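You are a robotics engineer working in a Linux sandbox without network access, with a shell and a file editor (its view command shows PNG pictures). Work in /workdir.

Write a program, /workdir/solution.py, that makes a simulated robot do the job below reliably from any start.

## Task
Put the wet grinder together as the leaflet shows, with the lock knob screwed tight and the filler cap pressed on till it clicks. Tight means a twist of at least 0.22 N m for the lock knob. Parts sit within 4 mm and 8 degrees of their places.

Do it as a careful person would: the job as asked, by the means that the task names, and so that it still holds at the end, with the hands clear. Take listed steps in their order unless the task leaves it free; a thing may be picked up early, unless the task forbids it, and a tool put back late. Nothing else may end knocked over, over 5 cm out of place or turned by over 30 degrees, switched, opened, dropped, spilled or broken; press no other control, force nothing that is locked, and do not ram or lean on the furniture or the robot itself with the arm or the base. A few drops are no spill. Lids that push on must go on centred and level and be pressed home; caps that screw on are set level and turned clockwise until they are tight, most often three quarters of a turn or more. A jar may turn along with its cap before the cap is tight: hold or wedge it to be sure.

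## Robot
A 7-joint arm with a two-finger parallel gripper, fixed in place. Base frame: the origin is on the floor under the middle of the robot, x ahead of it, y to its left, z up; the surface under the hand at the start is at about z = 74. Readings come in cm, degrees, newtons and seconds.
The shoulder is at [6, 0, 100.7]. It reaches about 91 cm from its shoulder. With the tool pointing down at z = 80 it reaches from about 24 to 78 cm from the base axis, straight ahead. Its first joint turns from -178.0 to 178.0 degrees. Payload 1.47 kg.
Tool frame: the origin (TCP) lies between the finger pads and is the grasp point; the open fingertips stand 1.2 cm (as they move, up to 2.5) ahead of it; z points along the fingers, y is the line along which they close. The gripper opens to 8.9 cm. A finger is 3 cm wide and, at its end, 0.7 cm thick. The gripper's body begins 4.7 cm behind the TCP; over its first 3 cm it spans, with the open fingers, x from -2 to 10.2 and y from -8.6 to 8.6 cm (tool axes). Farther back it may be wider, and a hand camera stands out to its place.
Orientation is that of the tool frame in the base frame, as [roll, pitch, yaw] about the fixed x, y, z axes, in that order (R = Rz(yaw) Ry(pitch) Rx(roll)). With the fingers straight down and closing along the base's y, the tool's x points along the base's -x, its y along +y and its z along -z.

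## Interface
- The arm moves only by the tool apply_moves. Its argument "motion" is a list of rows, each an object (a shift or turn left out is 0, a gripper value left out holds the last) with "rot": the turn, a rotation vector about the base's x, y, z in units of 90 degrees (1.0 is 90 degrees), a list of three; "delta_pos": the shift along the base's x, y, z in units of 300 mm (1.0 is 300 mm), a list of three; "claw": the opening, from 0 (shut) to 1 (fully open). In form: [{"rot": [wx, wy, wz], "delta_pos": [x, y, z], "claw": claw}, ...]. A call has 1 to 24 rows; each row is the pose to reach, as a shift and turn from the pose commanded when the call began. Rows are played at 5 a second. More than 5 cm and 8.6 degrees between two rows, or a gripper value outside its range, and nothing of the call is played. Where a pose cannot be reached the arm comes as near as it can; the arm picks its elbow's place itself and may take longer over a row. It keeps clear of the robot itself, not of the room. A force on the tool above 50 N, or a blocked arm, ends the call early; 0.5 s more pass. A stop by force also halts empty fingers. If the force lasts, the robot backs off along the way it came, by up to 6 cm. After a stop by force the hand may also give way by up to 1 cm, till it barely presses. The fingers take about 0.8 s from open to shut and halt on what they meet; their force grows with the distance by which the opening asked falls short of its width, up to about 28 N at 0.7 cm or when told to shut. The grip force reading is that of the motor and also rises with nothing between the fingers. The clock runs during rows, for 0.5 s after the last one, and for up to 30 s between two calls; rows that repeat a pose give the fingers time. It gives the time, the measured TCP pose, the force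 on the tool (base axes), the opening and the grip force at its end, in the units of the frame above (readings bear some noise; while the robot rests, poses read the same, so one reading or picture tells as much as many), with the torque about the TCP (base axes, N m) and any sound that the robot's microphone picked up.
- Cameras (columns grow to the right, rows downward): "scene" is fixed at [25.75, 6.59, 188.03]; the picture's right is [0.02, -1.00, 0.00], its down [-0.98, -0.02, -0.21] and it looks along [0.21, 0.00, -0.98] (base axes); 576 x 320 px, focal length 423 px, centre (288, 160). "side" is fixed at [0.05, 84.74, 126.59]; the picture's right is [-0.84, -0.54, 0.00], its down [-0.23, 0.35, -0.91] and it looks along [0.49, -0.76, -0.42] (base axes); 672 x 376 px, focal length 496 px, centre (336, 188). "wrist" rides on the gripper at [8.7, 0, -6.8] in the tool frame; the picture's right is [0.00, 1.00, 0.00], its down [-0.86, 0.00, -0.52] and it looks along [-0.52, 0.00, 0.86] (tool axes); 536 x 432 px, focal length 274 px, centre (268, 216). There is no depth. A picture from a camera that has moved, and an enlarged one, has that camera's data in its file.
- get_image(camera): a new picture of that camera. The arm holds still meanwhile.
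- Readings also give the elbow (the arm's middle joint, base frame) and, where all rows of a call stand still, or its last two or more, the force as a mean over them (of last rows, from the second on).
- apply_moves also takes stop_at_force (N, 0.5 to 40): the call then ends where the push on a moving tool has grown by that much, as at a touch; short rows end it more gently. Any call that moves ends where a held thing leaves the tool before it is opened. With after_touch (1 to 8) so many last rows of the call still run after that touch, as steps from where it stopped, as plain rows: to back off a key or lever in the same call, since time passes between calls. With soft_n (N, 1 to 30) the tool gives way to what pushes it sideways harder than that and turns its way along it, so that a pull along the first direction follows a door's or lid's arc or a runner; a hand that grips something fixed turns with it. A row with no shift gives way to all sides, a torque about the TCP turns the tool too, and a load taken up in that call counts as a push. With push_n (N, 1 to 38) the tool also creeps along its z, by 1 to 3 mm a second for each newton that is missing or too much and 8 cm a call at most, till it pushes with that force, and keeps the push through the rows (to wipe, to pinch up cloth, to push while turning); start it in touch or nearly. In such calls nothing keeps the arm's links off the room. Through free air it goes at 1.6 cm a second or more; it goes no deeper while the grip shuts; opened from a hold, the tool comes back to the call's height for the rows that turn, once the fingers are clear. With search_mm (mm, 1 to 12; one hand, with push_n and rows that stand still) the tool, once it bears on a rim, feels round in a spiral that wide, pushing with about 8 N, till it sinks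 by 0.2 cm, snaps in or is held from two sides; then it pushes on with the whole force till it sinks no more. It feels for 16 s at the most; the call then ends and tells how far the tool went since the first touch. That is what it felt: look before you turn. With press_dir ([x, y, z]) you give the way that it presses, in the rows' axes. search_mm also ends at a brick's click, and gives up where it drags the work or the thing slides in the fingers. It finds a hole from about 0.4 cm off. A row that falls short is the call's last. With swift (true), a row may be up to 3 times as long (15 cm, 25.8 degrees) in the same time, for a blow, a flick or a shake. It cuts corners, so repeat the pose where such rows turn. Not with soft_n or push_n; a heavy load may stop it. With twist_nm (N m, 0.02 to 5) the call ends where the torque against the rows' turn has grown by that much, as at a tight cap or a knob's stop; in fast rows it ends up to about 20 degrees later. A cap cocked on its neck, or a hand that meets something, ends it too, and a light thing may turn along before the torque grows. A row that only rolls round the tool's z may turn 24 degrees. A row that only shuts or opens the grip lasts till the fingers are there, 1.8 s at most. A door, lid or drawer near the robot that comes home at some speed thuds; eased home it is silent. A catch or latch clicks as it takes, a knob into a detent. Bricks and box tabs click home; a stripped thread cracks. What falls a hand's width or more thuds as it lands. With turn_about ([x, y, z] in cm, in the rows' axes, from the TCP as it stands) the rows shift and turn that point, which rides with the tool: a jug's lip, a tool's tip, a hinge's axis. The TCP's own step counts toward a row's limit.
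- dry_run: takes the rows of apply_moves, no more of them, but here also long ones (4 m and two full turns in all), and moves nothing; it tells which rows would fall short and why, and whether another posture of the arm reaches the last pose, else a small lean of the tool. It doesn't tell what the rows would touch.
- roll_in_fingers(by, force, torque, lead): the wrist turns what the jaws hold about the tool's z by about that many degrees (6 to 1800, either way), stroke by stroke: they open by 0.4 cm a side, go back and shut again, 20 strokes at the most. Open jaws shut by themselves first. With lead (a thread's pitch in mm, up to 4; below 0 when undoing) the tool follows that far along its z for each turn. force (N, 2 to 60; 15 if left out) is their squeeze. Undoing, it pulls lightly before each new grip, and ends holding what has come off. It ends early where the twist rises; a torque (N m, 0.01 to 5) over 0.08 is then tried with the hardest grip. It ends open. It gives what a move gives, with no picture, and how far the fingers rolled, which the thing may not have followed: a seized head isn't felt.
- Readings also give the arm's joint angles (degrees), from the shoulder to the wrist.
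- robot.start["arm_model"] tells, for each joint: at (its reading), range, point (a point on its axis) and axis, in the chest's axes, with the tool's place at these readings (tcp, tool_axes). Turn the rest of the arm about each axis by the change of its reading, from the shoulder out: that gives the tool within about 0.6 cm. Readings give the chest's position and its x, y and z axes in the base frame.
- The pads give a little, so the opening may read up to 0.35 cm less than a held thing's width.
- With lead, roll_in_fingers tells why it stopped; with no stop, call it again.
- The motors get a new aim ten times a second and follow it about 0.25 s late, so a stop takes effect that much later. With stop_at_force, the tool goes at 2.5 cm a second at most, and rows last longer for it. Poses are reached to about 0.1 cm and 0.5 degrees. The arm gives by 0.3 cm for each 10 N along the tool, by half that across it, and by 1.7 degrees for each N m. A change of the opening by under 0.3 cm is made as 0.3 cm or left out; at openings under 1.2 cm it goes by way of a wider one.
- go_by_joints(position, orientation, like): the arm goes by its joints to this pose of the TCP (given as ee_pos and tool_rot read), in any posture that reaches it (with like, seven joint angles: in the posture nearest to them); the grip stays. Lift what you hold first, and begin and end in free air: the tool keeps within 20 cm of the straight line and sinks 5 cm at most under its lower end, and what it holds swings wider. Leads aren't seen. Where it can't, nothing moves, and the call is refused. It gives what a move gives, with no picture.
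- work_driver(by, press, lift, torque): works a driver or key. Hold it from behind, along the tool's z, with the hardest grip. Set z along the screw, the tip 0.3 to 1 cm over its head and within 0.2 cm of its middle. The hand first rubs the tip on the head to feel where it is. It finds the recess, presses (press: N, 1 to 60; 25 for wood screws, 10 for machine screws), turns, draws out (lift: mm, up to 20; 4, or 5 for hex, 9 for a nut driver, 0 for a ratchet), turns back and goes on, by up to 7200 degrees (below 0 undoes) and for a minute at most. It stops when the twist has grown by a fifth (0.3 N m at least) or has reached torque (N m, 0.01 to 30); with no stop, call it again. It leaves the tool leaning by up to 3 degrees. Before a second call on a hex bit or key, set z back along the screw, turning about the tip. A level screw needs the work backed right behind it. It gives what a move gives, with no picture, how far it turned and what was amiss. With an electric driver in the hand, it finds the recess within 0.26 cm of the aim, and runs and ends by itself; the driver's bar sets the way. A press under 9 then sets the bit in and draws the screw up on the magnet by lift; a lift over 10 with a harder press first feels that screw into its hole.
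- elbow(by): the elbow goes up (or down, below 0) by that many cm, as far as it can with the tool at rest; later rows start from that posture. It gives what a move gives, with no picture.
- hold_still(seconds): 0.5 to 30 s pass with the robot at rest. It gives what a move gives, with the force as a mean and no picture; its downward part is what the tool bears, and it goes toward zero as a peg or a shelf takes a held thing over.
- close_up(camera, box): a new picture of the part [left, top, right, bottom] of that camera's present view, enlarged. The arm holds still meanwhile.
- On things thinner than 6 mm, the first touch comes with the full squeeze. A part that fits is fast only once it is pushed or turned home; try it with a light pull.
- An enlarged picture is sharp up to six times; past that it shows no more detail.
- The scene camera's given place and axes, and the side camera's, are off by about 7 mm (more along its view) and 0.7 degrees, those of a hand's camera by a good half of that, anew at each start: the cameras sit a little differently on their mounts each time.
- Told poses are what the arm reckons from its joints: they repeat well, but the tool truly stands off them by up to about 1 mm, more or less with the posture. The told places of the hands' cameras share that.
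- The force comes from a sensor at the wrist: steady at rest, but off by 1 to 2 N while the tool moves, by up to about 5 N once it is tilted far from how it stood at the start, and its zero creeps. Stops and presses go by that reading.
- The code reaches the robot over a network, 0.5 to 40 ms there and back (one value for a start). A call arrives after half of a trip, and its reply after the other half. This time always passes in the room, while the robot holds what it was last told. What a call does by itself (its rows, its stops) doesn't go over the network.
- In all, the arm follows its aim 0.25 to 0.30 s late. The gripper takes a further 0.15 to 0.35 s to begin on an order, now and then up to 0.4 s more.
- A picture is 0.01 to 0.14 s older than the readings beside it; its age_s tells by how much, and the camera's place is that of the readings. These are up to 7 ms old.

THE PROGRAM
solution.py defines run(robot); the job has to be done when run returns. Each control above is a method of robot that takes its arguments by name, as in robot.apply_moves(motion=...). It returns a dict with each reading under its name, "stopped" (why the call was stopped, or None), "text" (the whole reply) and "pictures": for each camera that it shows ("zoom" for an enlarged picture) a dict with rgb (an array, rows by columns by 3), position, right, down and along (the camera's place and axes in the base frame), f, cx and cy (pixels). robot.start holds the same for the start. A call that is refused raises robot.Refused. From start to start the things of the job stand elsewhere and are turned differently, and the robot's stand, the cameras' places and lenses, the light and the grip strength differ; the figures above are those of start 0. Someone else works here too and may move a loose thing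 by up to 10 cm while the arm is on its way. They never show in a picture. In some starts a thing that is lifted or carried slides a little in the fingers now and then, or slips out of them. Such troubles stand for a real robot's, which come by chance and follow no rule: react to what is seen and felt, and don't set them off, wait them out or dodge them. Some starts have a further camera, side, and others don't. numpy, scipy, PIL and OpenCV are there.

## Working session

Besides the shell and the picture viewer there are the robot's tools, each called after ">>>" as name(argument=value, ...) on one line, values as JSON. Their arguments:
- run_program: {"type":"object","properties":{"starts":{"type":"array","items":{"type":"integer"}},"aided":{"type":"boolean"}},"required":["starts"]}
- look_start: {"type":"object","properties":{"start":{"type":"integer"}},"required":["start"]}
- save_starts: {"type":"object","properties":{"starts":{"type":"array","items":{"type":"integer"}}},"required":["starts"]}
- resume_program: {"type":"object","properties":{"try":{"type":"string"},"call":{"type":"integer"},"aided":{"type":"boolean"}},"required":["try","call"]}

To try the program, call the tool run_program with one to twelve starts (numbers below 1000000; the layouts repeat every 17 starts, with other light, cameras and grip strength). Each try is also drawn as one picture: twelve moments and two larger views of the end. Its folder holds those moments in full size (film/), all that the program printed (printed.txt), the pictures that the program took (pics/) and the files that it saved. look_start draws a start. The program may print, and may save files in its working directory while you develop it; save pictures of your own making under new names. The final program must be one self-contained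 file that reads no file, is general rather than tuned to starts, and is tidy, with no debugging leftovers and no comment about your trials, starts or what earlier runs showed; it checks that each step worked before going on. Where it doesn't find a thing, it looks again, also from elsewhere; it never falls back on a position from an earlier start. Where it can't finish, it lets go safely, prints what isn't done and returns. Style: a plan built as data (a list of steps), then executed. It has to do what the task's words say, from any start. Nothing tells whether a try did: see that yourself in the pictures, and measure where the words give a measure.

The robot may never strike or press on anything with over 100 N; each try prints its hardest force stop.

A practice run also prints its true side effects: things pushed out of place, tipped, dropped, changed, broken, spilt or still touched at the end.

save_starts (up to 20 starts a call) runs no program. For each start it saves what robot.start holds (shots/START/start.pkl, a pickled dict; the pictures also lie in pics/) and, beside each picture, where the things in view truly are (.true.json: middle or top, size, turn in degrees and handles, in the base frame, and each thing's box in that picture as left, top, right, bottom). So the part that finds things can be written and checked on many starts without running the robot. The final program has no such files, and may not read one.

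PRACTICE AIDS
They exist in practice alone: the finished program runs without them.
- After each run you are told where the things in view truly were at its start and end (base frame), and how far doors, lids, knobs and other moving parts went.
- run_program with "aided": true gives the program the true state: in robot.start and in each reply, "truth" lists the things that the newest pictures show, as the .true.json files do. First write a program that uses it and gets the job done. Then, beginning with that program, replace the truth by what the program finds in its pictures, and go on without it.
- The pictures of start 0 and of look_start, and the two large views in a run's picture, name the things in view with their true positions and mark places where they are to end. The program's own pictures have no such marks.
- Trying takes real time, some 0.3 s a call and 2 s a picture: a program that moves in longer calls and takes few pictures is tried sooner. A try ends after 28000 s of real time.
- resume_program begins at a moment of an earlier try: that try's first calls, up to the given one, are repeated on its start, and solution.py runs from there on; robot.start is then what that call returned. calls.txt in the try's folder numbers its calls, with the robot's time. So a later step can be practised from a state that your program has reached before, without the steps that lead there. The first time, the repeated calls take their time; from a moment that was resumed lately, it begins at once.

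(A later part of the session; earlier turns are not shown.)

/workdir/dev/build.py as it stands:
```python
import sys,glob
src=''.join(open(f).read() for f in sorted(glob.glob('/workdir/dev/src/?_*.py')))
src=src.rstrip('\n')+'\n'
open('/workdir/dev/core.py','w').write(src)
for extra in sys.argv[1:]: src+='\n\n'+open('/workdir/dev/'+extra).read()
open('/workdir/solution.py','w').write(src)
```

```bash
cd /workdir/dev; cat src/d_arm.py src/e_bench.py
```

```text
# ---------------------------------------------------------------- room for the hand

class HeightMap:
    """The height of whatever stands on the table, with every solid widened by a margin."""
    CORNER, CELL, CELLS = np.array([-25.0, -100.0]), 0.1, (2000, 1350)

    def __init__(self, solids, margin, table):
        self.heights = np.full(self.CELLS, table, np.float32)
        for solid in sorted(solids, key=lambda points: points[:, 2].max()):
            hull, top = cv2.convexHull(self.cells(solid)), float(solid[:, 2].max())
            cv2.fillConvexPoly(self.heights, hull, top)
            cv2.polylines(self.heights, [hull], True, top, max(1, round(2 * margin / self.CELL)))

    def cells(self, points):
        cells = np.rint((points[..., :2] - self.CORNER) / self.CELL)
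        return np.clip(cells, 0, np.array(self.CELLS[::-1]) - 1).astype(np.int32)

    def under(self, points):
        cells = self.cells(points)
        return self.heights[cells[..., 1], cells[..., 0]]

    def gap(self, pose, points):
        points = mapped(pose, points)
        return (points[:, 2] - self.under(points)).min()


def finger_points(opening, spacing):
    y, tip = opening / 2, fingertip(opening)
    link = [block((-0.9, 0.9), (y + 1.2 + s, y + 1.9 + s), (tip - 3.7 - 1.15 * s,) * 2, spacing)
            for s in np.arange(0, 2.9, 0.4)]
    finger = np.vstack([block((-1.55, 1.55), (y, y + 0.7), (tip, tip - 1.15), spacing),
                        block((-1.55, 1.55), (y, y + 1.35), (tip - 1.15, tip - 4.3), spacing), *link])
    return np.vstack([finger, finger * (1, -1, 1)])


HAND_POINTS = np.vstack([
    block((-2.0, 2.8), (-5, 5), (-4.7, -8), 0.8), block((-3.0, 3.3), (-5, 5), (-8.3, -15), 1.0),
    block((-5.7, -3.3), (-1.7, 1.7), (-8.3, -12.3), 0.8), block((-6, 6), (-6, 6), (-17, -29), 2.0),
    mapped(frame((9.3, 0, -8.6), pitch=-31), block(*[(-1.3, 1.3)] * 3, 0.8)),
    mapped(frame((5.8, 0, -11.0), pitch=-30), block((-2.8, 2.8), (-0.6, 0.6), (-0.5, 0.5), 0.8))])


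def wrist_turn(pose):
    """Roughly the angle of the last joint at a tool pose."""
    return wrap(180.0 + bearing(pose[:3, 3]) - yaw_of(pose))


def reachable(pose, spare=0.0):
    place, along = pose[:3, 3], pose[:3, 2]
    outward = direction(bearing(place - 24.7 * along))
    across = outward - (outward @ along) * along
    wrist = place - 24.7 * along - 7.6 * across / norm(across) - SHOULDER
    return norm(wrist) < 63.5 + spare and wrist @ outward > 14 - 4 * spare


def comfortable(pose):
    return reachable(pose) and abs(wrist_turn(pose)) < (150 if pose[2, 2] < -0.97 else 135)


def blend(start, goal, wound=None):
    """A straight move as a function of its share, and its turn, the way round that the last joint allows."""
    wound = wrist_turn(start) if wound is None else wound
    first, last = yaw_of(start), yaw_of(goal)
    needed = wound - wrist_turn(goal) + wrap(bearing(goal[:3, 3]) - bearing(start[:3, 3]))
    spin = needed + wrap(last - first - needed)
    lean = turn_between(frame(yaw=-first) @ start, frame(yaw=-last) @ goal)

    def at(share):
        pose = frame(yaw=first + share * spin) @ nudge([0, 0, 0, *share * lean]) @ frame(yaw=-first) @ start
        pose[:3, 3] = start[:3, 3] + share * (goal[:3, 3] - start[:3, 3])
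        return pose
    return at, abs(spin) + norm(lean)


# ---------------------------------------------------------------- the arm

class Arm:
    def __init__(self, robot):
        self.robot, self.state, self.sounds = robot, robot.start, ''
        self.wrist = robot.start['pictures']['wrist']
        self.lens = inv(self.tool) @ camera_of(self.wrist)      # the camera in the tool's frame
        self.aim = self.tool                                    # the pose last commanded
        self.holding = None                                     # the width of what the fingers hold

    @property
    def tool(self):
        roll, pitch, yaw = self.state['tool_rot']
        return frame(self.state['ee_pos'], yaw, pitch, roll)

    @property
    def opening(self):
        return self.state['width']

    def call(self, control, aim=None, **arguments):
        """Work one of the robot's controls, which is to end at aim; tells whether it was stopped early."""
        try:
            self.state = getattr(self.robot, control)(**arguments)
        except self.robot.Refused as refusal:
            raise Trouble(f'{control} was refused: {refusal}')
        stopped = self.state['stopped'] or ''
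        self.aim = self.tool if stopped or aim is None else aim
        self.sounds += self.state['text'].partition('heard')[2].partition('\n')[0]
        if self.holding and ('left the tool' in stopped or self.opening < 0.8 * self.holding):
            self.holding = None
            raise Trouble('it slipped out of the fingers')
        return bool(stopped)

    def play(self, poses, **options):
        rows = [{'delta_pos': ((pose[:3, 3] - self.aim[:3, 3]) / 30).tolist(),
                 'rot': (turn_between(self.aim, pose) / 90).tolist()} for pose in poses]
        return self.call('apply_moves', poses[-1], motion=rows, **options)

    def move(self, goal, speed=3.5):
        """Go straight through free air to a pose, by at most speed cm a row, starting and ending softly."""
        at, turn = blend(self.aim, goal, self.state['joint angles'][6])
        rows = int(1.5 * max(distance(self.aim, goal) / speed, turn / 8.0, 1.5)) + 1
        if rows > 23:
            self.move(at(0.5), speed)
            return self.move(goal, speed)
        path = [at(s * s * (3 - 2 * s)) for s in np.arange(rows + 1) / rows]
        if self.play(path[1:] + [goal]):
            raise Trouble(f'the arm was stopped: {self.state["stopped"]}')
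        missed = distance(self.tool, goal)
        if missed > 1.0:
            self.play(path[-2::-1])
        if missed > 0.2 or norm(turn_between(self.tool, goal)) > 0.8:
            self.aim = self.tool
        if missed > 1.0:
            raise Trouble('the arm fell short of its aim')

    def unwind(self, goal):
        """Go to a pose in free air with the elbow up and the wrist untwisted."""
        self.call('go_by_joints', position=goal[:3, 3].tolist(),
                  orientation=Rotation.from_matrix(goal[:3, :3]).as_euler('xyz', degrees=True).tolist(),
                  like=[float(bearing(goal[:3, 3])), 0, 0, 100, 0, 85, float(wrist_turn(goal))])
        if distance(self.tool, goal) > 1.2:
            raise Trouble('the arm fell short of its aim')

    def creep(self, goal, step=0.25, force=None):
        """Go straight up or down to a pose in even steps; tells whether the force guard stopped it."""
        rise = self.aim[2, 3] - goal[2, 3]
        rows = int(abs(rise) / step) + 1
        poses = [lifted(goal, rise * (1 - k / rows)) for k in range(1, rows + 1)]
        guard = {'stop_at_force': force} if force else {}
        return any(self.play(poses[first:first + 24], **guard) for first in range(0, rows, 24))

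    def settle(self, goal):
        """Come down onto a pose from just above it, taking out the sideways error on the way."""
        self.creep(lifted(goal, 0.35), 0.3)
        self.aim = shifted(self.aim, (self.tool - self.aim)[:3, 3] * (1, 1, 0))
        self.creep(goal, 0.2)

    def feel(self, force):
        """Push down, feeling round for the way in."""
        self.call('apply_moves', motion=[{}] * 2, push_n=force, search_mm=3, press_dir=[0, 0, -1])

    def roll(self, angle, step, sink=0.0, **options):
        """Turn about the upright, clockwise below 0; tells whether the turn was stopped."""
        rows, place = int(abs(angle) / step) + 1, self.aim[:3, 3]
        return self.call('apply_moves', lifted(swung(self.aim, place, angle * UP), -sink), **options, motion=[
            {'rot': [0, 0, angle / 90 * k / rows], 'delta_pos': [0, 0, -sink / 30 * k / rows]}
            for k in range(1, rows + 1)])

    def grip(self, opening):
        self.holding = None
        self.call('apply_moves', self.aim, motion=[{'claw': float(np.clip(opening / FULL_OPENING, 0, 1))}] * 2)

    def look(self, point=None, radius=0.0):
        """A wrist picture: the whole view, or enlarged round a point."""
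        if point is None:
            picture = self.robot.get_image(camera='wrist')['pictures']['wrist']
        else:
            size = np.array(self.wrist['rgb'].shape[1::-1])
            local = mapped(inv(self.tool @ self.lens), point)
            scale = self.wrist['f'] / max(local[2], 1.0)
            half = size / 2 * np.clip(2 * radius * scale / size[1], 1 / 6, 1)
            middle = np.clip((self.wrist['cx'], self.wrist['cy']) + scale * local[:2], half, size - half)
            box = np.clip([middle - half, middle + half], 0, size).ravel().tolist()
            picture = self.robot.close_up(camera='wrist', box=box)['pictures']['zoom']
        return View(picture, self.tool @ self.lens, self.tool, self.opening)


# ---------------------------------------------------------------- the bench: what stands where

@dataclass(eq=False)
class Thing:
    name: str
    kind: Kind
    pose: Optional[np.ndarray] = None       # where it was last seen
    seated: bool = False

    @property
    def place(self):
        return self.pose[:3, 3]


LARGE = (TRAY, GRINDER, DRUM, LID)
FOOT = SHOULDER * (1, 1, 0) + TABLE * UP
STANDING = (0.5, 0.5, 0.3, 0, 0, 4)     # the slack of a part that stands upright

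# Turn of the hand, pitch, and where the spindle's tip then stands in the camera's frame.
CALIBRATION_VIEWS = [(0, 0, (0, 0, 16)), (60, -30, (-8, 0, 14)), (120, 0, (0, 0, 16)), (0, -25, (0, -8, 22)),
                     (-60, -30, (8, 0, 14)), (-120, 0, (0, 2.5, 15)), (0, 20, (0, -7, 14)), (0, 0, (0, -6, 13))]


def wide_lookouts(angle):
    """Places from which to look for a large thing: each a point, a height, a radius and a heading."""
    return [(FOOT + far * direction(angle + a), 48, 45, None)
            for far, a in ((50, 5), (55, 25), (45, -20), (45, 50), (60, 0), (65, 35))]


class Bench:
    def __init__(self, robot, parts):
        self.robot, self.arm, self.table = robot, Arm(robot), TABLE
        self.tray, self.grinder, self.parts = Thing('tray', TRAY), Thing('grinder', GRINDER), parts
        self.spindle = Thing('spindle', STUD)
        self.posts, self.mistaken = [], []
        self.load, self.held = None, None       # the part in the fingers and its pose in the tool's frame

    # Moving about.

    def heights(self, margin, without=None):
        things = [thing for thing in (self.tray, self.grinder, *self.parts)
                  if thing.pose is not None and thing not in (self.load, without)]
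        solids = [mapped(thing.pose, solid) for thing in things for solid in thing.kind.solids]
        solids += [mapped(post, WIPER_POST) for post in self.posts if not without or distance(post, without.pose) > 1]
        if self.tray.pose is not None:
            solids += [mapped(self.tray.pose, solid) for solid in (TRAY_FLOOR, *LEAFLET)]
        return HeightMap(solids, margin, self.table)

    def floors(self):
        """The surfaces that a loose part can stand on."""
        solids = [mapped(self.tray.pose, TRAY_FLOOR), *(mapped(self.grinder.pose, s) for s in GRINDER.solids[:2])]
        solids += [mapped(drum.pose, DRUM.solids[1]) for drum in self.parts if drum.kind is DRUM and drum.seated]
        return HeightMap(solids, 0, self.table)

    def bulk(self):
        """Points on the hand and on what it holds, in the tool's frame."""
        points = [HAND_POINTS, finger_points(self.arm.opening, 1.0)]
        return np.vstack(points + [mapped(self.held, solid) for solid in (self.load.kind.solids if self.load else [])])

    def route(self, goal):
        """The poses by which to go up, across and down to a goal: the lowest way clear of everything."""
        start, bulk = self.arm.tool, self.bulk()

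        def ascent(pose, level):
            """The poses by which to rise from a pose to a level, drawing in where the arm is too short."""
            top = lifted(pose, max(0.0, level - pose[2, 3]))
            straight = drawn_in = top
            while not reachable(straight) and straight[2, 3] > pose[2, 3] + 0.5:
                straight = lifted(straight, -0.5)
            for _ in range(40):
                if reachable(drawn_in):
                    break
                drawn_in = shifted(drawn_in, -direction(bearing(top[:3, 3])))
            return [straight, drawn_in]

        def free(first, last):
            at, turn = blend(first, last)
            if norm((last - first)[:2, 3]) < 0.01 and turn < 0.1:
                return True
            shares = np.linspace(0, 1, int(max(distance(first, last), turn / 4)) + 2)
            return all(reachable(pose, 0.8) and room.gap(pose, bulk) > margin for pose in map(at, shares))

        for margin in (2.0, 1.0, 0.4):
            room = self.heights(margin)
            for level in np.arange(min(start[2, 3], goal[2, 3]), 126.0, 1.5):
                route = [start, *ascent(start, level), *ascent(goal, level)[::-1], goal]
                if all(free(*leg) for leg in zip(route, route[1:])):
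                    return [last for first, last in zip(route, route[1:]) if not np.allclose(first, last, atol=1e-3)]
        raise Trouble('there is no clear way for the hand')

    def travel(self, goal, speed=3.5):
        for pose in self.route(goal):
            self.arm.move(pose, speed)

    def sighting(self, point, tool, sight):
        """The tool pose, turned like this one, from which a point stands at sight in the camera's frame."""
        return shifted(tool, point - mapped(tool @ self.arm.lens, sight))

    def look_down(self, point, height, facing=None):
        """Bring the camera over a point, if possible with the picture's top or bottom toward facing."""
        room, bulk, options = self.heights(2.0), self.bulk(), []
        easy = bearing(point) + 180
        headings = [(abs(turn) / 40, easy + turn) for turn in range(-120, 121, 30)]
        headings += [] if facing is None else [(-6, facing), (-6, facing + 180)]
        for (cost, heading), pitch, rise, back in product(headings, (-18, -28), (0, 4, 8, 14), (0, 5, 10, 20)):
            eye = point + (height + rise) * UP - back * direction(bearing(point))
            cost += rise + 1.5 * back + (pitch if height > 40 else -pitch) / 10
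            options.append((cost, self.sighting(eye, hand(eye, heading, pitch), 0 * UP)))
        for _, tool in sorted(options, key=lambda option: option[0]):
            if comfortable(tool) and room.gap(tool, bulk) > 2.0:
                return self.travel(tool)
        raise Trouble('there is no place to look from')

    # Finding things.

    def candidates(self, view, kind, around, span):
        """The likeliest (merit, pose) pairs for a thing of this kind in a view."""
        places, found = grid(around, span, kind.step), []
        places[:, 2] = kind.height + (self.table if kind in LARGE else self.floors().under(places))
        turns = [frame(yaw=a) for a in np.arange(0, kind.period or 1, 4 if kind in LARGE else 8)]
        slack = (1, 1, 1, 0, 0, 5 * bool(kind.period)) if kind in LARGE else STANDING
        for _, pose in search(view, kind, turns, places, kind.step, count=4):
            for start in [pose, *(pose @ twin for twin in kind.twins)]:
                fitted, quality, _ = fit([view], kind, start, slack, (2.0 if kind in LARGE else 1.5) * kind.step)
                merit = quality * likeness(view, kind, fitted)
                found.append((merit, lifted(fitted, (pose - fitted)[2, 3]) if kind in LARGE else fitted))
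        return found

    def identify(self, view, things, around, span):
        """Give each of these things the best free match that the view has; gives those that got none."""
        offers = [(merit, pose, kind) for kind in dict.fromkeys(thing.kind for thing in things)
                  for merit, pose in self.candidates(view, kind, around, span)
                  if merit > (0.37 if kind in (DRUM, LID) else 0.2)]
        missing = list(things)
        for _, pose, kind in sorted(offers, key=lambda offer: -offer[0]):
            taken = [part.pose for part in self.parts if part.pose is not None and part not in missing]
            taken += [place for other, place in self.mistaken if other is kind]
            thing = next((thing for thing in missing if thing.kind is kind), None)
            if thing and (kind in (TRAY, GRINDER) or all(distance(pose, other) > 1.8 for other in taken)):
                thing.pose = pose
                missing.remove(thing)
        return missing

    def find(self, things, lookouts):
        """Look down from one place after another till all these things are found."""
        for point, height, radius, facing in lookouts:
            with suppress(Trouble):
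                self.look_down(point, height, facing)
            things = self.identify(self.arm.look(point, radius), things, point, 1.3 * radius)
            if not things:
                return
        raise Trouble('not found: ' + ', '.join(thing.name for thing in things))

    def survey(self):
        """Take up an easy posture, find everything, and learn how the camera sits on the hand."""
        picture = self.robot.get_image(camera='scene')['pictures']['scene']
        view = View(picture, camera_of(picture))
        shown = [offer for kind in (GRINDER, TRAY) for offer in sorted(
            self.candidates(view, kind, FOOT, 75), key=lambda offer: -offer[0])[:1] if offer[0] > 0.1]
        angle = bearing(shown[0][1][:3, 3]) if shown else 0.0
        self.arm.unwind(hand(SHOULDER + 36 * direction(angle) + 16 * UP, angle + 180, -15))
        large = [self.tray, self.grinder] + [part for part in self.parts if part.kind in LARGE]
        self.find(large, wide_lookouts(angle))
        if self.tray.pose[:3, 0] @ direction(bearing(self.tray.place)) < 0:
            self.tray.pose = self.tray.pose @ frame(yaw=180)
        self.calibrate()
        self.find([part for part in self.parts if part not in large], self.lookouts())
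        self.posts = [lifted(part.pose, self.table - part.place[2]) for part in self.parts if part.kind is WIPER]

    def lookouts(self):
        """Places from which to look for a small part: over the tray, then round about it."""
        spots = [(-9, 0), (10, 0), (0, -18), (-14, 14), (12, 14), (-16, -12), (12, -14)]
        return [(self.tray.place, 34, 19, yaw_of(self.tray.pose) + 90)] + [
            (mapped(self.tray.pose, (x, y, 0)), 27, 20, None) for x, y in spots]

    def calibrate(self):
        """Look at the spindle's tip from all sides: that tells its place and the camera's mount."""
        arm = self.arm
        for _ in range(3):
            self.find([self.grinder], [(mapped(self.grinder.pose, (3, y, 0)), 45, 30, None) for y in (0, 8, -8)])
            tip, views, seeds = self.grinder.pose @ frame(STUD.height * UP), [], []
            for turn, pitch, sight in CALIBRATION_VIEWS:
                tool = hand(0 * UP, bearing(tip[:3, 3]) + 180 + turn, pitch)
                tools = [self.sighting(tip[:3, 3], tool, np.multiply(sight, near)) for near in (1, 0.92, 0.84)]
                for tool in list(filter(comfortable, tools))[:1]:
                    self.travel(tool)
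                    view = arm.look(tip[:3, 3], STUD.size)
                    seed, quality = refind(view, STUD, tip, 1.2, (0.3, 0.3, 0.1, 0, 0, 0))
                    if quality > 0.6:
                        views, seeds = views + [view], seeds + [seed]
                        tip = np.mean(seeds, 0)
            if len(views) >= 5:
                tip, quality, mount = fit(views, STUD, tip, (1, 1, 1, 0, 0, 0), 0.15, (0.4,) * 3 + (0.5,) * 3, seeds)
                if quality > 0.4:
                    arm.lens, self.table = arm.lens @ mount, tip[2, 3] - STUD.height
                    self.spindle.pose, self.grinder.pose = tip, tip @ frame(-STUD.height * UP)
                    return
        raise Trouble('the spindle could not be measured')

    def track(self, view, around):
        """Notice loose parts that are no longer where they were; gives those not found again."""
        astray = []
        for part in self.parts:
            if not part.seated and part.pose is not None and view.shows(part.place[None])[0]:
                pose, quality = refind(view, part.kind, part.pose, 0.5, STANDING)
                if quality * likeness(view, part.kind, pose) < 0.12:
                    astray.append(part)
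        return self.identify(view, astray, around, 22) if astray else []

    def locate(self, part):
        """Measure a loose part from straight above; gives the close picture of it."""
        for _ in range(6):
            above = part.place
            elsewhere = wide_lookouts(bearing(self.grinder.place)) if part.kind in LARGE else self.lookouts()
            self.look_down(above, 19)
            if part in self.track(self.arm.look(), above):
                self.find([part], [(above, 36, 28, None)] + elsewhere)
            if norm(part.place - above) > 2.5:
                continue
            view = self.arm.look(part.place, part.kind.size)
            starts = [part.pose, *(part.pose @ twin for twin in part.kind.twins)]
            fits = [refind(view, part.kind, start, 0.8, STANDING, 6) for start in starts]
            pose, quality = max(fits, key=lambda found: found[1] * likeness(view, part.kind, found[0]))
            if quality > 0.55:
                part.pose = pose
                return view
            self.mistaken.append((part.kind, part.pose))
            self.find([part], elsewhere)
        raise Trouble('it could not be measured')
```

```bash
cd /workdir/dev; cat src/a_geo.py src/b_shapes.py
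```

```text
"""Put the wet grinder together as its leaflet shows.

Every part is found with the wrist camera by fitting its outline, picked with a grip that is
checked against a height map of the table, lowered onto its seat under a force guard and
looked at again once it is released.  Lengths are in cm, angles in degrees; a pose is a 4x4 matrix.
"""
from contextlib import suppress
from dataclasses import dataclass
from itertools import product
from typing import Callable, Optional

import cv2
import numpy as np
from numpy.linalg import inv, norm
from scipy.spatial.transform import Rotation

TABLE = 74.0
SHOULDER = np.array([6.0, 0.0, 100.7])
FULL_OPENING = 8.89
UP = np.array([0.0, 0.0, 1.0])


class Trouble(Exception):
    """Something did not work out; the step may be tried again."""


# ---------------------------------------------------------------- poses

def rigid(place, rotation):
    pose = np.eye(4)
    pose[:3, :3], pose[:3, 3] = rotation.as_matrix(), place
    return pose


def frame(place=(0, 0, 0), yaw=0.0, pitch=0.0, roll=0.0):
    return rigid(place, Rotation.from_euler('xyz', [roll, pitch, yaw], degrees=True))


def nudge(change):
    """The pose given by a shift and a rotation vector."""
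    return rigid(change[:3], Rotation.from_rotvec(np.radians(change[3:6])))


def turn_between(start, goal):
    return np.degrees(Rotation.from_matrix(goal[:3, :3] @ start[:3, :3].T).as_rotvec())


def mapped(pose, points):
    return np.asarray(points, float) @ pose[:3, :3].T + pose[:3, 3]


def shifted(pose, shift):
    return frame(shift) @ pose


def lifted(pose, height):
    return shifted(pose, height * UP)


def swung(pose, pivot, turn):
    """The pose after a rotation (as a vector) about a point."""
    return nudge([*pivot, *turn]) @ shifted(pose, -np.asarray(pivot))


def wrap(angle):
    return (angle + 180.0) % 360.0 - 180.0


def direction(angle):
    return np.array([np.cos(np.radians(angle)), np.sin(np.radians(angle)), 0.0])


def angle_of(vector):
    return np.degrees(np.arctan2(vector[1], vector[0]))


def yaw_of(pose):
    return wrap(angle_of(pose[:, 1]) - 90.0)


def bearing(place):
    return angle_of(place - SHOULDER)


def distance(pose, other):
    return norm(pose[:3, 3] - other[:3, 3])


def hand(place, heading, pitch=0.0):
    """A tool pose with the fingers down.  The camera looks toward heading; pitch lowers it."""
    return frame(place, heading, 180.0 - pitch)


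def fingertip(opening):
    """How far the fingertips stand ahead of the TCP."""
    return np.sqrt(5.5 ** 2 - (opening / 2 - 0.9) ** 2) - 3.0


# ---------------------------------------------------------------- shapes
# An outline is an array of points with their tangents, as seen from an eye in the thing's frame.

def arc(radius, z, count=36, span=(0, 360), lobes=0.0):
    a = np.radians(span[0] + (span[1] - span[0]) * (np.arange(count) + 0.5) / count)
    outward, along = np.c_[np.cos(a), np.sin(a), 0 * a], np.c_[-np.sin(a), np.cos(a), 0 * a]
    r = (radius + lobes * np.cos(6 * a))[:, None]
    return np.c_[r * outward + z * UP, r * along - 6 * lobes * np.sin(6 * a)[:, None] * outward]


def stroke(start, end, count=5, inset=0.15):
    start, run = np.array(start, float), np.subtract(end, start)
    share = np.linspace(inset, 1 - inset, count)[:, None]
    return np.c_[start + share * run, np.tile(run, (count, 1))]


def rectangle(half_x, half_y, z, middle=(0, 0), count=5, inset=0.18):
    corners = [(middle[0] + i * half_x, middle[1] + j * half_y, z)
               for i, j in ((1, 1), (-1, 1), (-1, -1), (1, -1))]
    return np.vstack([stroke(corners[k - 1], corners[k], count, inset) for k in range(4)])


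def near_side(radius, eye, share=1.0):
    """The span of angles of an upright cylinder that an eye sees."""
    half = share * np.degrees(np.arccos(min(1.0, radius / max(norm(eye[:2]), 1e-6))))
    return angle_of(eye) - half, angle_of(eye) + half


def flanks(radius, top, bottom, eye, count=3, foot=0):
    """The sides of an upright cylinder, and the near arc of its foot, where the eye sees them."""
    if norm(eye[:2]) < radius + 0.15 * abs(eye[2]):
        return np.zeros((0, 6))
    span = near_side(radius, eye)
    sides = [stroke(radius * direction(a) + top * UP, radius * direction(a) + bottom * UP, count)
             for a in span]
    return np.vstack(sides + [arc(radius, bottom, foot, span)] if foot else sides)


def ring_outline(eye):
    return np.vstack([arc(2.66, 0), arc(1.11, 0, 18), flanks(2.67, 0, -1.2, eye, 2, 10)])


def drum_outline(eye):
    return np.vstack([arc(1.327, 0, 24), arc(0.908, 0, 24), arc(10.1, 2.4, 24)])


def washer_outline(eye):
    return np.vstack([arc(1.373, 0), arc(0.889, 0, 24)])


def holder_outline(eye):
    pegs = [rectangle(0.387, 0.387, -1.347, (x, 0), 2, 0.3) for x in (-3.6, 3.6)]
    prongs = [rectangle(0.2, 0.244, -1.9, (x, y), 1, 0.5) for x in (-1.094, 1.094) for y in (-3.25, 3.25)]
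    return np.vstack([rectangle(1.636, 1.636, 0, count=7), arc(0.642, 0, 10), *pegs, *prongs])


def stone_outline(eye):
    """The axle lies along x, with the button toward -x."""
    eye = eye[[1, 2, 0]]
    edges = [stroke(3.8 * direction(a) - 2 * UP, 3.8 * direction(a) + 2 * UP, 8) for a in near_side(3.8, eye)]
    edges += [arc(3.72, end, 14, near_side(3.8, eye, 0.8)) for end in (-2.0, 2.0)]
    if eye[2] < -5.0:
        edges += [arc(0.79, -3.55, 16), arc(0.9, -3.0, 6, near_side(0.9, eye, 0.8))]
    elif eye[2] < 4.0:
        edges += [arc(0.87, end, 7, near_side(0.9, eye, 0.8)) for end in (-3.53, -3.0)]
    return np.vstack(edges)[:, [2, 0, 1, 5, 3, 4]]


def wiper_outline(eye):
    """The origin is the top of the sleeve; the blade lies along x."""
    edges = [stroke((0.8, y, -0.1), (5.6, y, -0.1), 8) for y in (-0.233, 0.233)]
    edges += [rectangle(0.74, 0.74, 0, count=4), rectangle(0.469, 0.469, 0, count=3),
              stroke((5.58, -0.15, -0.1), (5.58, 0.15, -0.1), 2)]
    if eye[0] < -4:
        edges += [stroke((-0.74, -0.74, -4.3), (-0.74, 0.74, -4.3), 10)]
    if eye[0] > 7:
        edges += [stroke((5.58, y, -0.1), (5.58, y, -6.6), 5) for y in (-0.233, 0.233)]
        edges += [stroke((5.58, -0.15, z), (5.58, 0.15, z), 4) for z in (-0.1, -6.6)]
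    return np.vstack(edges)


def plate_outline(eye):
    return np.vstack([arc(2.841, -1.189), arc(1.141, 0, 24), arc(0.449, 0, 18)])


def spring_outline(eye):
    """From above, both sides of the top turn; from the side, only the silhouette, as all turns look alike."""
    def wire(turn, side):
        across = np.cross(turn[:, 3:], eye - turn[:, :3])
        return np.c_[turn[:, :3] + side * 0.14 * across / norm(across, axis=1, keepdims=True), turn[:, 3:]]
    sides, (left, right) = flanks(0.86, -0.3, -1.6, eye, 5), near_side(0.86, eye)
    if not len(sides):
        return np.vstack([wire(arc(0.72, -0.24, 24), side) for side in (1, -1)])
    return np.vstack([sides, wire(arc(0.72, -0.24, 14, (right, left + 360)), 1),
                      wire(arc(0.72, -1.6, 12, (left, right)), 1)])


def knob_outline(eye):
    return np.vstack([arc(1.9, -0.15, 48, lobes=0.075), flanks(1.9, -0.3, -2.2, eye, 2, 10)])


def lid_outline(eye):
    return np.vstack([arc(2.5, 0), arc(2.187, 0), arc(10.6, -7.0, 24)])


def cap_outline(eye):
    return np.vstack([arc(2.8, -0.1, 48), flanks(2.81, -0.2, -1.4, eye, 2, 14)])


def tray_outline(eye):
    return rectangle(20.92, 9.92, 1.2, count=14, inset=0.1)


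def grinder_outline(eye):
    """The origin is on the table under the spindle; the motor lies toward x."""
    sides = [stroke((-9.5, y, z), (19, y, z), 16, 0) for y in (-11.03, 11.03) for z in [6.7 if eye[1] / y < 1 else 1]]
    return np.vstack([*sides, stroke((-10.9, -11, 6.7), (-10.9, 11, 6.7), 12), arc(0.85, 17, 10),
                      stroke((20.2, -8, 13), (20.2, 8, 13), 10), stroke((12.3, -8, 7.4), (12.3, 8, 7.4), 12)])


def stud_outline(eye):
    """The origin is the tip of the spindle."""
    return np.vstack([arc(0.3, 0, 24), flanks(0.4, -0.3, -2.5, eye, 5)])


def post(radius, top, bottom=None, count=24):
    ends = (top,) if bottom is None else (top, bottom)
    return np.vstack([arc(radius, z, count)[:, :3] for z in ends])


def block(xs, ys, zs, spacing=1.0):
    """Points on the faces of a box."""
    axes = [np.linspace(a, b, int(abs(b - a) / spacing) + 2) for a, b in (xs, ys, zs)]
    points = np.stack(np.meshgrid(*axes), -1).reshape(-1, 3)
    return points[((points == points.min(0)) | (points == points.max(0))).any(1)]


def wall(inner, outer, top, bottom, count=36):
    rims = np.stack([arc(r, z, count)[:, :3] for r in (inner, outer) for z in (top, bottom)], 1)
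    return [np.vstack([rims[k - 1], rims[k]]) for k in range(count)]


def hue_between(low, high, least_saturation):
    return lambda hue, saturation, value: ((hue - low) % 360 < (high - low) % 360) & (saturation > least_saturation)


def neutral(low, high, most_saturation=0.42):
    """Greys, with the value given relative to the picture's median."""
    return lambda hue, saturation, value: (saturation < most_saturation) & (value > low) & (value < high)


@dataclass(frozen=True)
class Grip:
    """The fingertips reach depth below the origin, which lies offset toward the camera on the pads."""
    depth: float
    pitch: float = 0.0
    offset: float = 0.0
    heading: float = 0.0


@dataclass(frozen=True, eq=False)
class Kind:
    outline: Callable
    colour: Callable
    face: np.ndarray            # points that show the colour
    solids: list                # convex point sets that enclose it
    height: float               # of the origin above what it stands on
    size: float                 # the radius of a close picture
    period: float = 0.0         # it looks the same after this turn; 0 if it is round
    width: float = 0.0          # between the fingers
    gap: float = 1.2            # the fingers open by this much more
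    grips: tuple = ()
    step: float = 0.2           # of the grid on which it is sought
    twins: tuple = ()           # poses, in its own frame, that are easily mistaken for it

    def tool(self, grip):
        """The pose of the tool in the part's frame."""
        return hand(-grip.depth * UP, grip.heading, grip.pitch) @ frame((-grip.offset, 0, -fingertip(self.width)))

    def alike(self):
        """The turns that leave it looking the same."""
        return [frame(yaw=a) for a in np.arange(0, 360, self.period or 6)]


def leaning(depth, low_corner):
    """Upright and leaning grips whose lowest finger corner stays above the depth low_corner."""
    grips = [Grip(depth)]
    for pitch in (-10, -20, -30, 15):
        dip = 0.75 * np.sin(np.radians(abs(pitch)))
        grips.append(Grip(min(depth, low_corner - dip), pitch, 0.8 * np.sign(pitch)))
    return tuple(grips)


RED, ORANGE, TEAL = hue_between(335, 14, 0.35), hue_between(8, 35, 0.62), hue_between(150, 205, 0.3)
DARK, GREY, PALE = neutral(0.0, 1.0), neutral(0.25, 1.8, 0.35), neutral(0.85, 9.0)

RING = Kind(ring_outline, DARK, post(1.9, 0, count=8), [post(2.7, 0, -1.2)], 1.2, 3.6, width=5.3, gap=0.7,
            grips=(Grip(0.8, 39, 1.15),))
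DRUM = Kind(drum_outline, PALE, post(1.12, 0, count=8),
            [post(1.1, 0), post(9.8, -6.5), *wall(10.0, 10.25, 2.4, -8.4), *(post(r, -8.4) for r in (2, 4.5, 7))],
            8.4, 2.6, width=2.7, gap=1.5, grips=(Grip(4.14, -27, -0.08),), step=0.25)
WASHER = Kind(washer_outline, PALE, post(1.13, 0, count=8), [post(1.38, 0, -0.5)], 1.3, 2.3, width=2.77,
              grips=leaning(0.6, 0.9))
HOLDER = Kind(holder_outline, PALE, post(1.15, 0, count=8),
              [block((-1.64, 1.64), (-1.64, 1.64), (0, -5.9)), post(1.92, -0.9), block((-4, 4), (-0.45, 0.45), (-1.35, -5.9)),
               block((-1.35, 1.35), (-3.5, 3.5), (-1.9, -5.9))], 5.9, 4.8, 180, width=3.84, gap=0.9,
              grips=(Grip(1.6),))
STONE = Kind(stone_outline, GREY, post(1.2, 3.7, count=8),
             [post(3.8, 2.1, -2.2)[:, [2, 0, 1]], post(0.9, -2.2, -3.55, 8)[:, [2, 0, 1]]], 3.85, 5.4, 360,
             width=7.58, gap=0.6, grips=(Grip(0.8, 0, -0.8),),
             step=0.3, twins=(frame(yaw=180),))
WIPER = Kind(wiper_outline, ORANGE, post(0.62, 0, count=8),
             [block((-0.74, 0.74), (-0.74, 0.74), (0, -4.3)), block((0.7, 5.6), (-0.25, 0.25), (0, -6.6))],
             6.6, 6.0, 360, width=1.48, gap=1.1, step=0.15,
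             grips=(Grip(1.5, 0, 0.6, 0), Grip(1.5, 0, -0.6, 180), Grip(1.5, -15, 0.4, 0), Grip(1.5, -15, -0.6, 180)))
PLATE = Kind(plate_outline, PALE, post(2.0, -1.19, count=8), [post(1.15, 0), post(2.85, -1.19, -1.7)], 1.7, 3.8,
             width=2.33, grips=leaning(0.95, 1.0))
SPRING = Kind(spring_outline, neutral(0.5, 9.0), post(0.75, -0.1, count=8), [post(0.9, 0, -1.8)], 1.8, 2.2,
              width=1.8, grips=leaning(1.3, 1.55), step=0.12)
KNOB = Kind(knob_outline, DARK, post(1.0, 0, count=8), [post(1.98, 0, -2.3)], 2.3, 3.0, 60, width=3.8, gap=1.4,
            grips=leaning(1.3, 1.9))
LID = Kind(lid_outline, neutral(0.9, 9.0, 0.5), post(2.35, 0, count=8),
           [post(2.5, 0), post(5.5, -1.5), post(8.0, -2.5), post(10.75, -4.0, -7.8, 48)], 7.8, 3.8, width=5.04,
           grips=leaning(1.1, 1.35), step=0.25)
CAP = Kind(cap_outline, RED, post(1.8, 0, count=8), [post(2.82, 0, -1.4)], 1.4, 3.8, width=5.62,
           grips=leaning(1.0, 1.22))
TRAY = Kind(tray_outline, TEAL, post(7.0, 0.4, count=12),
            [block((-21, 21), (y, y * 0.9), (0, 1.3), 50) for y in (-10, 10)]
            + [block((x, x * 0.95), (-10, 10), (0, 1.3), 50) for x in (-21, 21)], 0.0, 24.0, 180, step=0.8)
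GRINDER = Kind(grinder_outline, RED, block((-8, 18), (-8, 8), (7.4, 7.4), 9),
               [block((-11.2, 21), (-11.2, 11.2), (0, 7.4), 50), block((12, 20.8), (-8.8, 8.8), (0, 15), 50),
                post(0.85, 18.3), post(0.4, 23.3)], 0.0, 24.0, 360, step=0.8, twins=(frame((9.8, 0, 0), 180),))
STUD = Kind(stud_outline, PALE, post(0.12, 0, count=4), [], 23.3, 2.0, step=0.06)

TRAY_FLOOR = block((-21, 21), (-10, 10), (0, 0.4), 50)
WIPER_POST = block((-0.8, 0.8), (-0.8, 0.8), (0, 5.4))
LEAFLET = [block((21 + z / 1.9, 48), (-34, 24), (0, z + 2), 99) for z in range(0, 28, 2)]   # in the tray's frame
```

```bash
cd /workdir/dev; cat src/c_vision.py; cat dbg.py; cat lg.sh; cat resume.py
```

```text
# ---------------------------------------------------------------- seeing

def camera_of(picture):
    axes = np.array([picture['right'], picture['down'], picture['along']], float).T
    return rigid(picture['position'], Rotation.from_matrix(axes))


class View:
    """A picture with the pose of its camera and, for the wrist camera, of the fingers."""

    def __init__(self, picture, camera, tool=None, opening=0.0):
        self.rgb = picture['rgb'].astype(np.float32)
        self.smooth = cv2.GaussianBlur(self.rgb, (0, 0), 1.0)
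        self.size = np.array(self.rgb.shape[1::-1])
        self.focal, self.middle = picture['f'], np.array([picture['cx'], picture['cy']]) - 0.5
        self.camera, self.tool, self.opening = camera, tool, opening

    def project(self, points, camera=None):
        local = mapped(inv(self.camera if camera is None else camera), points)
        return self.middle + self.focal * local[..., :2] / np.maximum(local[..., 2:], 0.1)

    def scale(self, point):
        """Pixels per cm at a point."""
        return self.focal / max(mapped(inv(self.camera), point)[2], 1.0)

    def inside(self, pixels):
        return ((pixels > 3) & (pixels < self.size - 4)).all(-1)

    def shows(self, points):
        """Which points lie in the picture and are not behind a finger."""
        shown = self.inside(self.project(points))
        if self.tool is not None:
            eye, points = (mapped(inv(self.tool), p) for p in (self.camera[:3, 3], points))
            for x in (1.55, 0.5, -0.5, -1.55):
                share = (eye[0] - x) / np.maximum(eye[0] - points[:, 0], 1e-6)
                crossing = eye + share[:, None] * (points - eye)
                beside, behind = abs(crossing[:, 1]) - self.opening / 2, fingertip(self.opening) - crossing[:, 2]
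                shown &= ~((share < 1) & (behind > 0) & (beside > 0.08) & (beside < np.maximum(1.4, behind - 1.5)))
        return shown

    def outline(self, kind, pose):
        return kind.outline(mapped(inv(pose), self.camera[:3, 3]))

    def trace(self, points, tangents):
        """Pixels of points on an outline, and the unit normals there."""
        pixels = self.project(points)
        along = self.project(points + 1e-3 * tangents) - pixels
        along /= norm(along, axis=-1, keepdims=True) + 1e-12
        return pixels, along[..., ::-1] * (-1, 1)

    def sample(self, image, pixels):
        column, row = np.moveaxis(np.clip(np.rint(pixels), 0, self.size - 1).astype(int), -1, 0)
        return image[row, column] * self.inside(pixels)

    def mask(self, colour, spread):
        hue, saturation, value = cv2.split(cv2.cvtColor(self.smooth / 255, cv2.COLOR_RGB2HSV))
        mask = colour(hue, saturation, value / np.median(value)).astype(np.uint8)
        return cv2.dilate(mask, np.ones((2 * int(spread + 0.5) + 1,) * 2, np.uint8))

    def edge_field(self, blur):
        """Each pixel's edge normal at twice its angle, as a complex number that nears 1 at strong edges."""
        image = cv2.GaussianBlur(self.rgb, (0, 0), blur)
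        slope = cv2.Sobel(image, cv2.CV_32F, 1, 0) + 1j * cv2.Sobel(image, cv2.CV_32F, 0, 1)
        field = (slope ** 2).sum(2) * (blur * 2.5 / 8) ** 2
        contrast = np.sqrt(abs(field)) + 1e-6
        return field / contrast / (contrast + 25.0)

    def match(self, kind, pose, reach):
        """The outline's points in view, the edges found near them, their normals, and which were found."""
        outline = self.outline(kind, pose)
        outline = outline[self.shows(mapped(pose, outline[:, :3]))]
        pixels, normals = self.trace(mapped(pose, outline[:, :3]), outline[:, 3:] @ pose[:3, :3].T)
        if not len(pixels):
            return outline[:, :3], pixels, normals, np.zeros(0, bool)
        span = max(reach * self.scale(pose[:3, 3]), 1.5)
        offsets = np.arange(-span - 1.5, span + 1.6, 0.5)
        probes = pixels[:, None] + offsets[:, None] * normals[:, None]
        along = (normals[:, ::-1] * (1, -1))[:, None]
        profile = np.mean([cv2.remap(self.smooth, (probes + k * along).astype(np.float32), None, cv2.INTER_LINEAR,
                                     borderMode=cv2.BORDER_REPLICATE) for k in (-3, -1.5, 0, 1.5, 3)], 0)
        slope = norm(profile[:, 2:] - profile[:, :-2], axis=2)
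        before, here, after, offsets = slope[:, :-2], slope[:, 1:-1], slope[:, 2:], offsets[2:-2]
        merit = ((here >= after) & (here > before)) * here * np.exp(-(offsets / span) ** 2)
        best = np.arange(len(merit)), merit.argmax(1)
        offset = offsets[best[1]] + 0.25 * (before - after)[best] / np.minimum((before - 2 * here + after)[best], -1e-6)
        return outline[:, :3], pixels + offset[:, None] * normals, normals, merit[best] > 2.0


def search(view, kind, turns, places, step, coloured=True, count=1):
    """The (score, pose) pairs, among these turns and places, where the kind's outline best meets edges."""
    places = places[view.shows(places)]
    if not len(places):
        return []
    middle = np.median(places, 0)
    blur = 0.5 * step * view.scale(middle)
    if coloured:
        face = places[:, None] + mapped(turns[0], kind.face)
        places = places[view.sample(view.mask(kind.colour, blur), view.project(face)).mean(1) > 0.6]
    field, scores = view.edge_field(max(blur, 0.7)), []
    if not len(places):
        return []
    eye = view.camera[:3, 3] - middle if np.ptp(places, axis=0).max() < 5 else 30 * UP
    for turn in turns:
        outline = kind.outline(eye @ turn[:3, :3])
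        pixels, normals = view.trace(places[:, None] + mapped(turn, outline[:, :3]), mapped(turn, outline[:, 3:]))
        agreement = (view.sample(field, pixels) * (normals[..., 0] - 1j * normals[..., 1]) ** 2).real
        scores.append(agreement.sum(1) / np.maximum(view.inside(pixels).sum(1), 0.7 * len(outline)))
    scores, found = np.array(scores), []
    while len(found) < count and scores.max() > 0:
        turn, place = np.unravel_index(scores.argmax(), scores.shape)
        found.append((scores[turn, place], shifted(turns[turn], places[place])))
        scores[:, norm(places - places[place], axis=1) < 0.6 * kind.size] = 0
    return found


def fit(views, kind, pose, slack, reach=0.2, mount_slack=(0,) * 6, seeds=None):
    """Move the pose, and the camera's mount if allowed, till the outline lies on the edges in all views.

    The slacks tell how far each of three shifts and three turns is expected to be off; seeds tell where
    each view alone shows the thing.  Gives the pose, the share of the outline that met an edge in the
    worst view, and the change of the mount.
    """
    slack = np.r_[slack, mount_slack].astype(float)
    basis, change = np.diag(slack)[slack > 0], np.zeros((slack > 0).sum())

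    def state(change):
        return pose @ nudge((change @ basis)[:6]), nudge((change @ basis)[6:])

    def misses(change):
        thing, mount = state(change)
        return [((view.project(mapped(thing, points), view.camera @ mount) - edges) * normals).sum(1)
                / view.scale(thing[:3, 3]) for view, (points, edges, normals, _) in zip(views, matches)]

    for span in (reach, 0.6 * reach, max(0.35 * reach, 0.05), max(0.2 * reach, 0.04)):
        thing, mount = state(change)
        seeds = seeds or [view.camera @ inv(view.camera @ mount) @ thing for view in views]
        matches, seeds = [view.match(kind, seed, span) for view, seed in zip(views, seeds)], None
        found = np.concatenate([match[3] for match in matches])
        for _ in range(3):
            miss = np.concatenate(misses(change))
            slope = np.array([np.concatenate(misses(change + 1e-3 * e)) - miss for e in np.eye(len(change))]) / 1e-3
            weight = found / (1 + (3 * miss / span) ** 2) / 0.05 ** 2
            change -= np.linalg.solve(slope * weight @ slope.T + np.eye(len(change)), slope @ (weight * miss) + change)
    thing, mount = state(change)
    shares = [((abs(miss) < max(0.035, 1 / view.scale(thing[:3, 3]))) & match[3]).sum() / max(len(miss), 20)
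              for view, match, miss in zip(views, matches, misses(change))]
    return thing, min(shares), mount


def likeness(view, kind, pose):
    """How well a view's edges run along the outline of a thing at this pose, from 0 to 1."""
    place = pose[:3, 3]
    found = search(view, kind, [shifted(pose, -place)], place[None], 0.05, coloured=False)
    return found[0][0] if found else 0.0


def grid(middle, span, step, axes=np.eye(3)[:2]):
    ticks = np.arange(-int(span / step), int(span / step) + 1) * step
    return middle + np.stack(np.meshgrid(ticks, ticks), -1).reshape(-1, 2) @ axes


def refind(view, kind, pose, span, slack, yaw_span=0.0):
    """Look for a thing close to where it is expected; gives its pose and the quality of the fit."""
    step = max(span / 12, 0.06)
    turn = shifted(pose, -pose[:3, 3])
    turns = [frame(yaw=a) @ turn for a in (np.arange(-yaw_span, yaw_span + 1, 3.0) if kind.period else [0])]
    for _, start in search(view, kind, turns, grid(pose[:3, 3], span, step), step, coloured=False):
        return fit([view], kind, start, slack, 1.5 * step + 0.05)[:2]
    return pose, 0.0


import pickle, time, traceback
np.set_printoptions(precision=2, suppress=True, linewidth=220)
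LOG=open('log.txt','w',buffering=1); COUNT=[0]; TRUTH={}
def log(*a): print(*a,file=LOG)
_vinit=View.__init__
def _init(self,picture,mount,tool=None,opening=0.0):
    _vinit(self,picture,mount,tool,opening); COUNT[0]+=1; self.id=COUNT[0]
    d={k:v for k,v in picture.items() if k!='rgb'}; d['jpg']=cv2.imencode('.jpg',picture['rgb'],[1,95])[1]
    pickle.dump((d,mount,tool,opening),open('v%03d.pkl'%self.id,'wb'))
View.__init__=_init
NAMES={id(v):k for k,v in list(globals().items()) if isinstance(v,Kind)}
_lk=likeness
def likeness(view,kind,pose):
    r=_lk(view,kind,pose); LK[0]=r; return r
LK=[0]
FITS=open('fits.pkl','wb')
def show(p): return '%s y%.1f t%.1f'%(p[:3,3],yaw_of(p),np.degrees(np.arccos(min(1,abs(p[2,2])))))
_fit=fit
def fit(views,kind,pose,*a,**k):
    r=_fit(views,kind,pose,*a,**k); n=NAMES.get(id(kind),'?')
    log('   fit',n,[v.id for v in views],show(r[0]),'d',(r[0]-pose)[:3,3],'q%.2f'%r[1])
    pickle.dump((n,[v.id for v in views],pose,r),FITS); FITS.flush()
    return r
_call=Arm.call; NCALL=[0]
def call(self,control,aim=None,**k):
    NCALL[0]+=1
    try: return _call(self,control,aim,**k)
    finally:
        r=self.state; extra=[l for l in r['text'].split('\n') if not l.startswith(('time_s','ee_pos','tool_rot','force:','moment','width','grasp_f','joint','elbow','chest'))]
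        log('  ',r['time_s'],control[:5],len(k.get('motion',[])),{a:b for a,b in k.items() if a not in('motion','like','position','orientation')} or '',r['ee_pos'],r['tool_rot'],'F',r['force'],'M',r['moment'],'w',r['width'],r['grasp_force'],'J',np.round(r['joint angles']).astype(int)[[2,4,6]],' '.join(extra)[:200])
Arm.call=call
def traced(cls,name):
    f=getattr(cls,name)
    def g(self,*a,**k):
        log('>',name,*[getattr(x,'part',None) or getattr(x,'name','') for x in a if isinstance(x,(Step,Thing))],'calls',NCALL[0],'views',COUNT[0])
        h0=self.bench.held if name=='check_hold' else None
        try: r=f(self,*a,**k)
        except Trouble as e: log('!',name,e,'lk %.2f'%LK[0]); raise
        if name=='sits': log('  SEEN',r,'lk %.2f'%LK[0])
        if name=='choose': log('  chose',round(r[0],2),yaw_of(r[1]).round(),r[2],yaw_of(r[3]).round())
        if name=='check_hold' and self.bench.held is not h0: log('  SLIDE',self.bench.load.name,(self.bench.held-h0)[:3,3],turn_between(h0,self.bench.held))
        if name=='pick':
            b=self.bench
            log('  HELD',b.load.name,name,b.held[:3,3],'seen-held',None if self.as_seen is None else ((self.as_seen-b.held)[:3,3],turn_between(b.held,self.as_seen)))
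        if name=='see_held' and r is not None and len(a)>1: log('  SLIDE',self.bench.load.name,(r-a[0])[:3,3],turn_between(a[0],r))
        if name=='calibrate': log('  mount',self.arm.lens[:3,3],self.spindle.place)
        return r
    setattr(cls,name,g)
_carry=Fitter.carry_out
def carry_out(self,step):
    b=self.bench; k=PLAN.index(step)
    if k<globals().get('_K',0): return
    if k>globals().get('_STOP',99): raise Trouble('stop')
    pickle.dump(dict(things={n:(t.pose,t.seated) for n,t in {**self.things,'tray':b.tray,'grinder':b.grinder}.items()},lens=b.arm.lens,posts=b.posts,table=b.table,extra=getattr(self,'squeeze',None)),open('state%02d.pkl'%k,'wb'))
    log('STEP',k,step.action,step.part,'robot calls',RC[0])
    return _carry(self,step)
Fitter.carry_out=carry_out
RC=[0]
class Counting:
    def __init__(s,r): s._r=r
    def __getattr__(s,n):
        f=getattr(s._r,n)
        if n in('start','Refused'): return f
        def g(**k): RC[0]+=1; return f(**k)
        return g
for n in 'recover transfer choose pick check_hold sight lift straighten lower align tighten press release sits'.split(): traced(Fitter,n)
for n in 'survey calibrate locate find'.split(): traced(Bench,n)
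_run=run
def run(robot):
    try: _run(Counting(robot))
    except Exception: traceback.print_exc(file=LOG); print(traceback.format_exc()[-400:])
#!/bin/bash
d=$(ls -d /workdir/runs/$(printf %03d ${1%%:*})_start$([[ $1 == *:* ]] && echo ${1##*:} || echo "*")); 
sed -n "/$2/,/$3/p" $d/log.txt | awk -v all=$4 '/^>/{sec=$2} /^[!S]|SLIDE|HELD|SEEN|chose|^> (recover|align|tighten|press)/{print;next} /^>/{if(all)print;next} /   fit/{if(sec!="locate"&&sec!="find"&&(all||sec!="check_hold"))print;next} {if(all||sec=="lower"||sec=="align"||sec=="press"||/push_n|stopped/||(sec=="pick"&&/mean force/&&$0!~/ 0\.[0-9] J/))print}' | sed -e 's/ mean force: \[[^]]*\]//' -e 's/; the commanded.*//' -e 's/the force on the tool changed by as much as was asked/FORCE/' -e "s/'stop_at_force'/sf/" -e "s/'search_mm.*-1\]//" -e 's/, /,/g' -e 's/ calls.*//' -e 's/apply //' -e 's/array//g' -e 's/ J \[[^]]*\]//' -e 's/  */ /g' | cut -c1-200
import sys,glob,re,subprocess
r,k=sys.argv[1],int(sys.argv[2]); a,_,b=r.partition(':'); d=glob.glob('/workdir/runs/%03d_start%s'%(int(a),b or '*'))[0]
n=int(re.search(r'STEP %d .* robot calls (\d+)'%k,open(d+'/log.txt').read()).group(1))
import os
base=int(open(d+'/base.txt').read()) if os.path.exists(d+'/base.txt') else 0
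n+=base
open('/workdir/dev/x_res.py','w').write("""
_S=pickle.load(open('%s/state%02d.pkl','rb')); _K=%d; open('base.txt','w').write('%d')
_ai=Arm.__init__
def ai(self,robot):
    st=dict(robot.start); st['pictures']=robot.get_image(camera='wrist')['pictures']
    if 'ee_pos' not in st: st.update({k:v for k,v in robot.hold_still(seconds=0.5).items() if k!='pictures'})
    robot.start=st; _ai(self,robot)
Arm.__init__=ai
def sv(self):
    self.arm.lens,self.posts,self.table=_S['lens'],[p if len(p)==4 else frame((*p.mean(0)[:2],74)) for p in _S['posts']],_S['table']
    for t in (*self.parts,self.tray,self.grinder,self.spindle): t.pose,t.seated=_S['things'][t.name]
Bench.survey=sv
_STOP=%s
"""%(d,k,k,n,os.environ.get("STOP",99)))
subprocess.run(['python','/workdir/dev/build.py','dbg.py','x_res.py']+sys.argv[3:])
print(d[9:],n, open(d+'/calls.txt').read().count('\n'))
```

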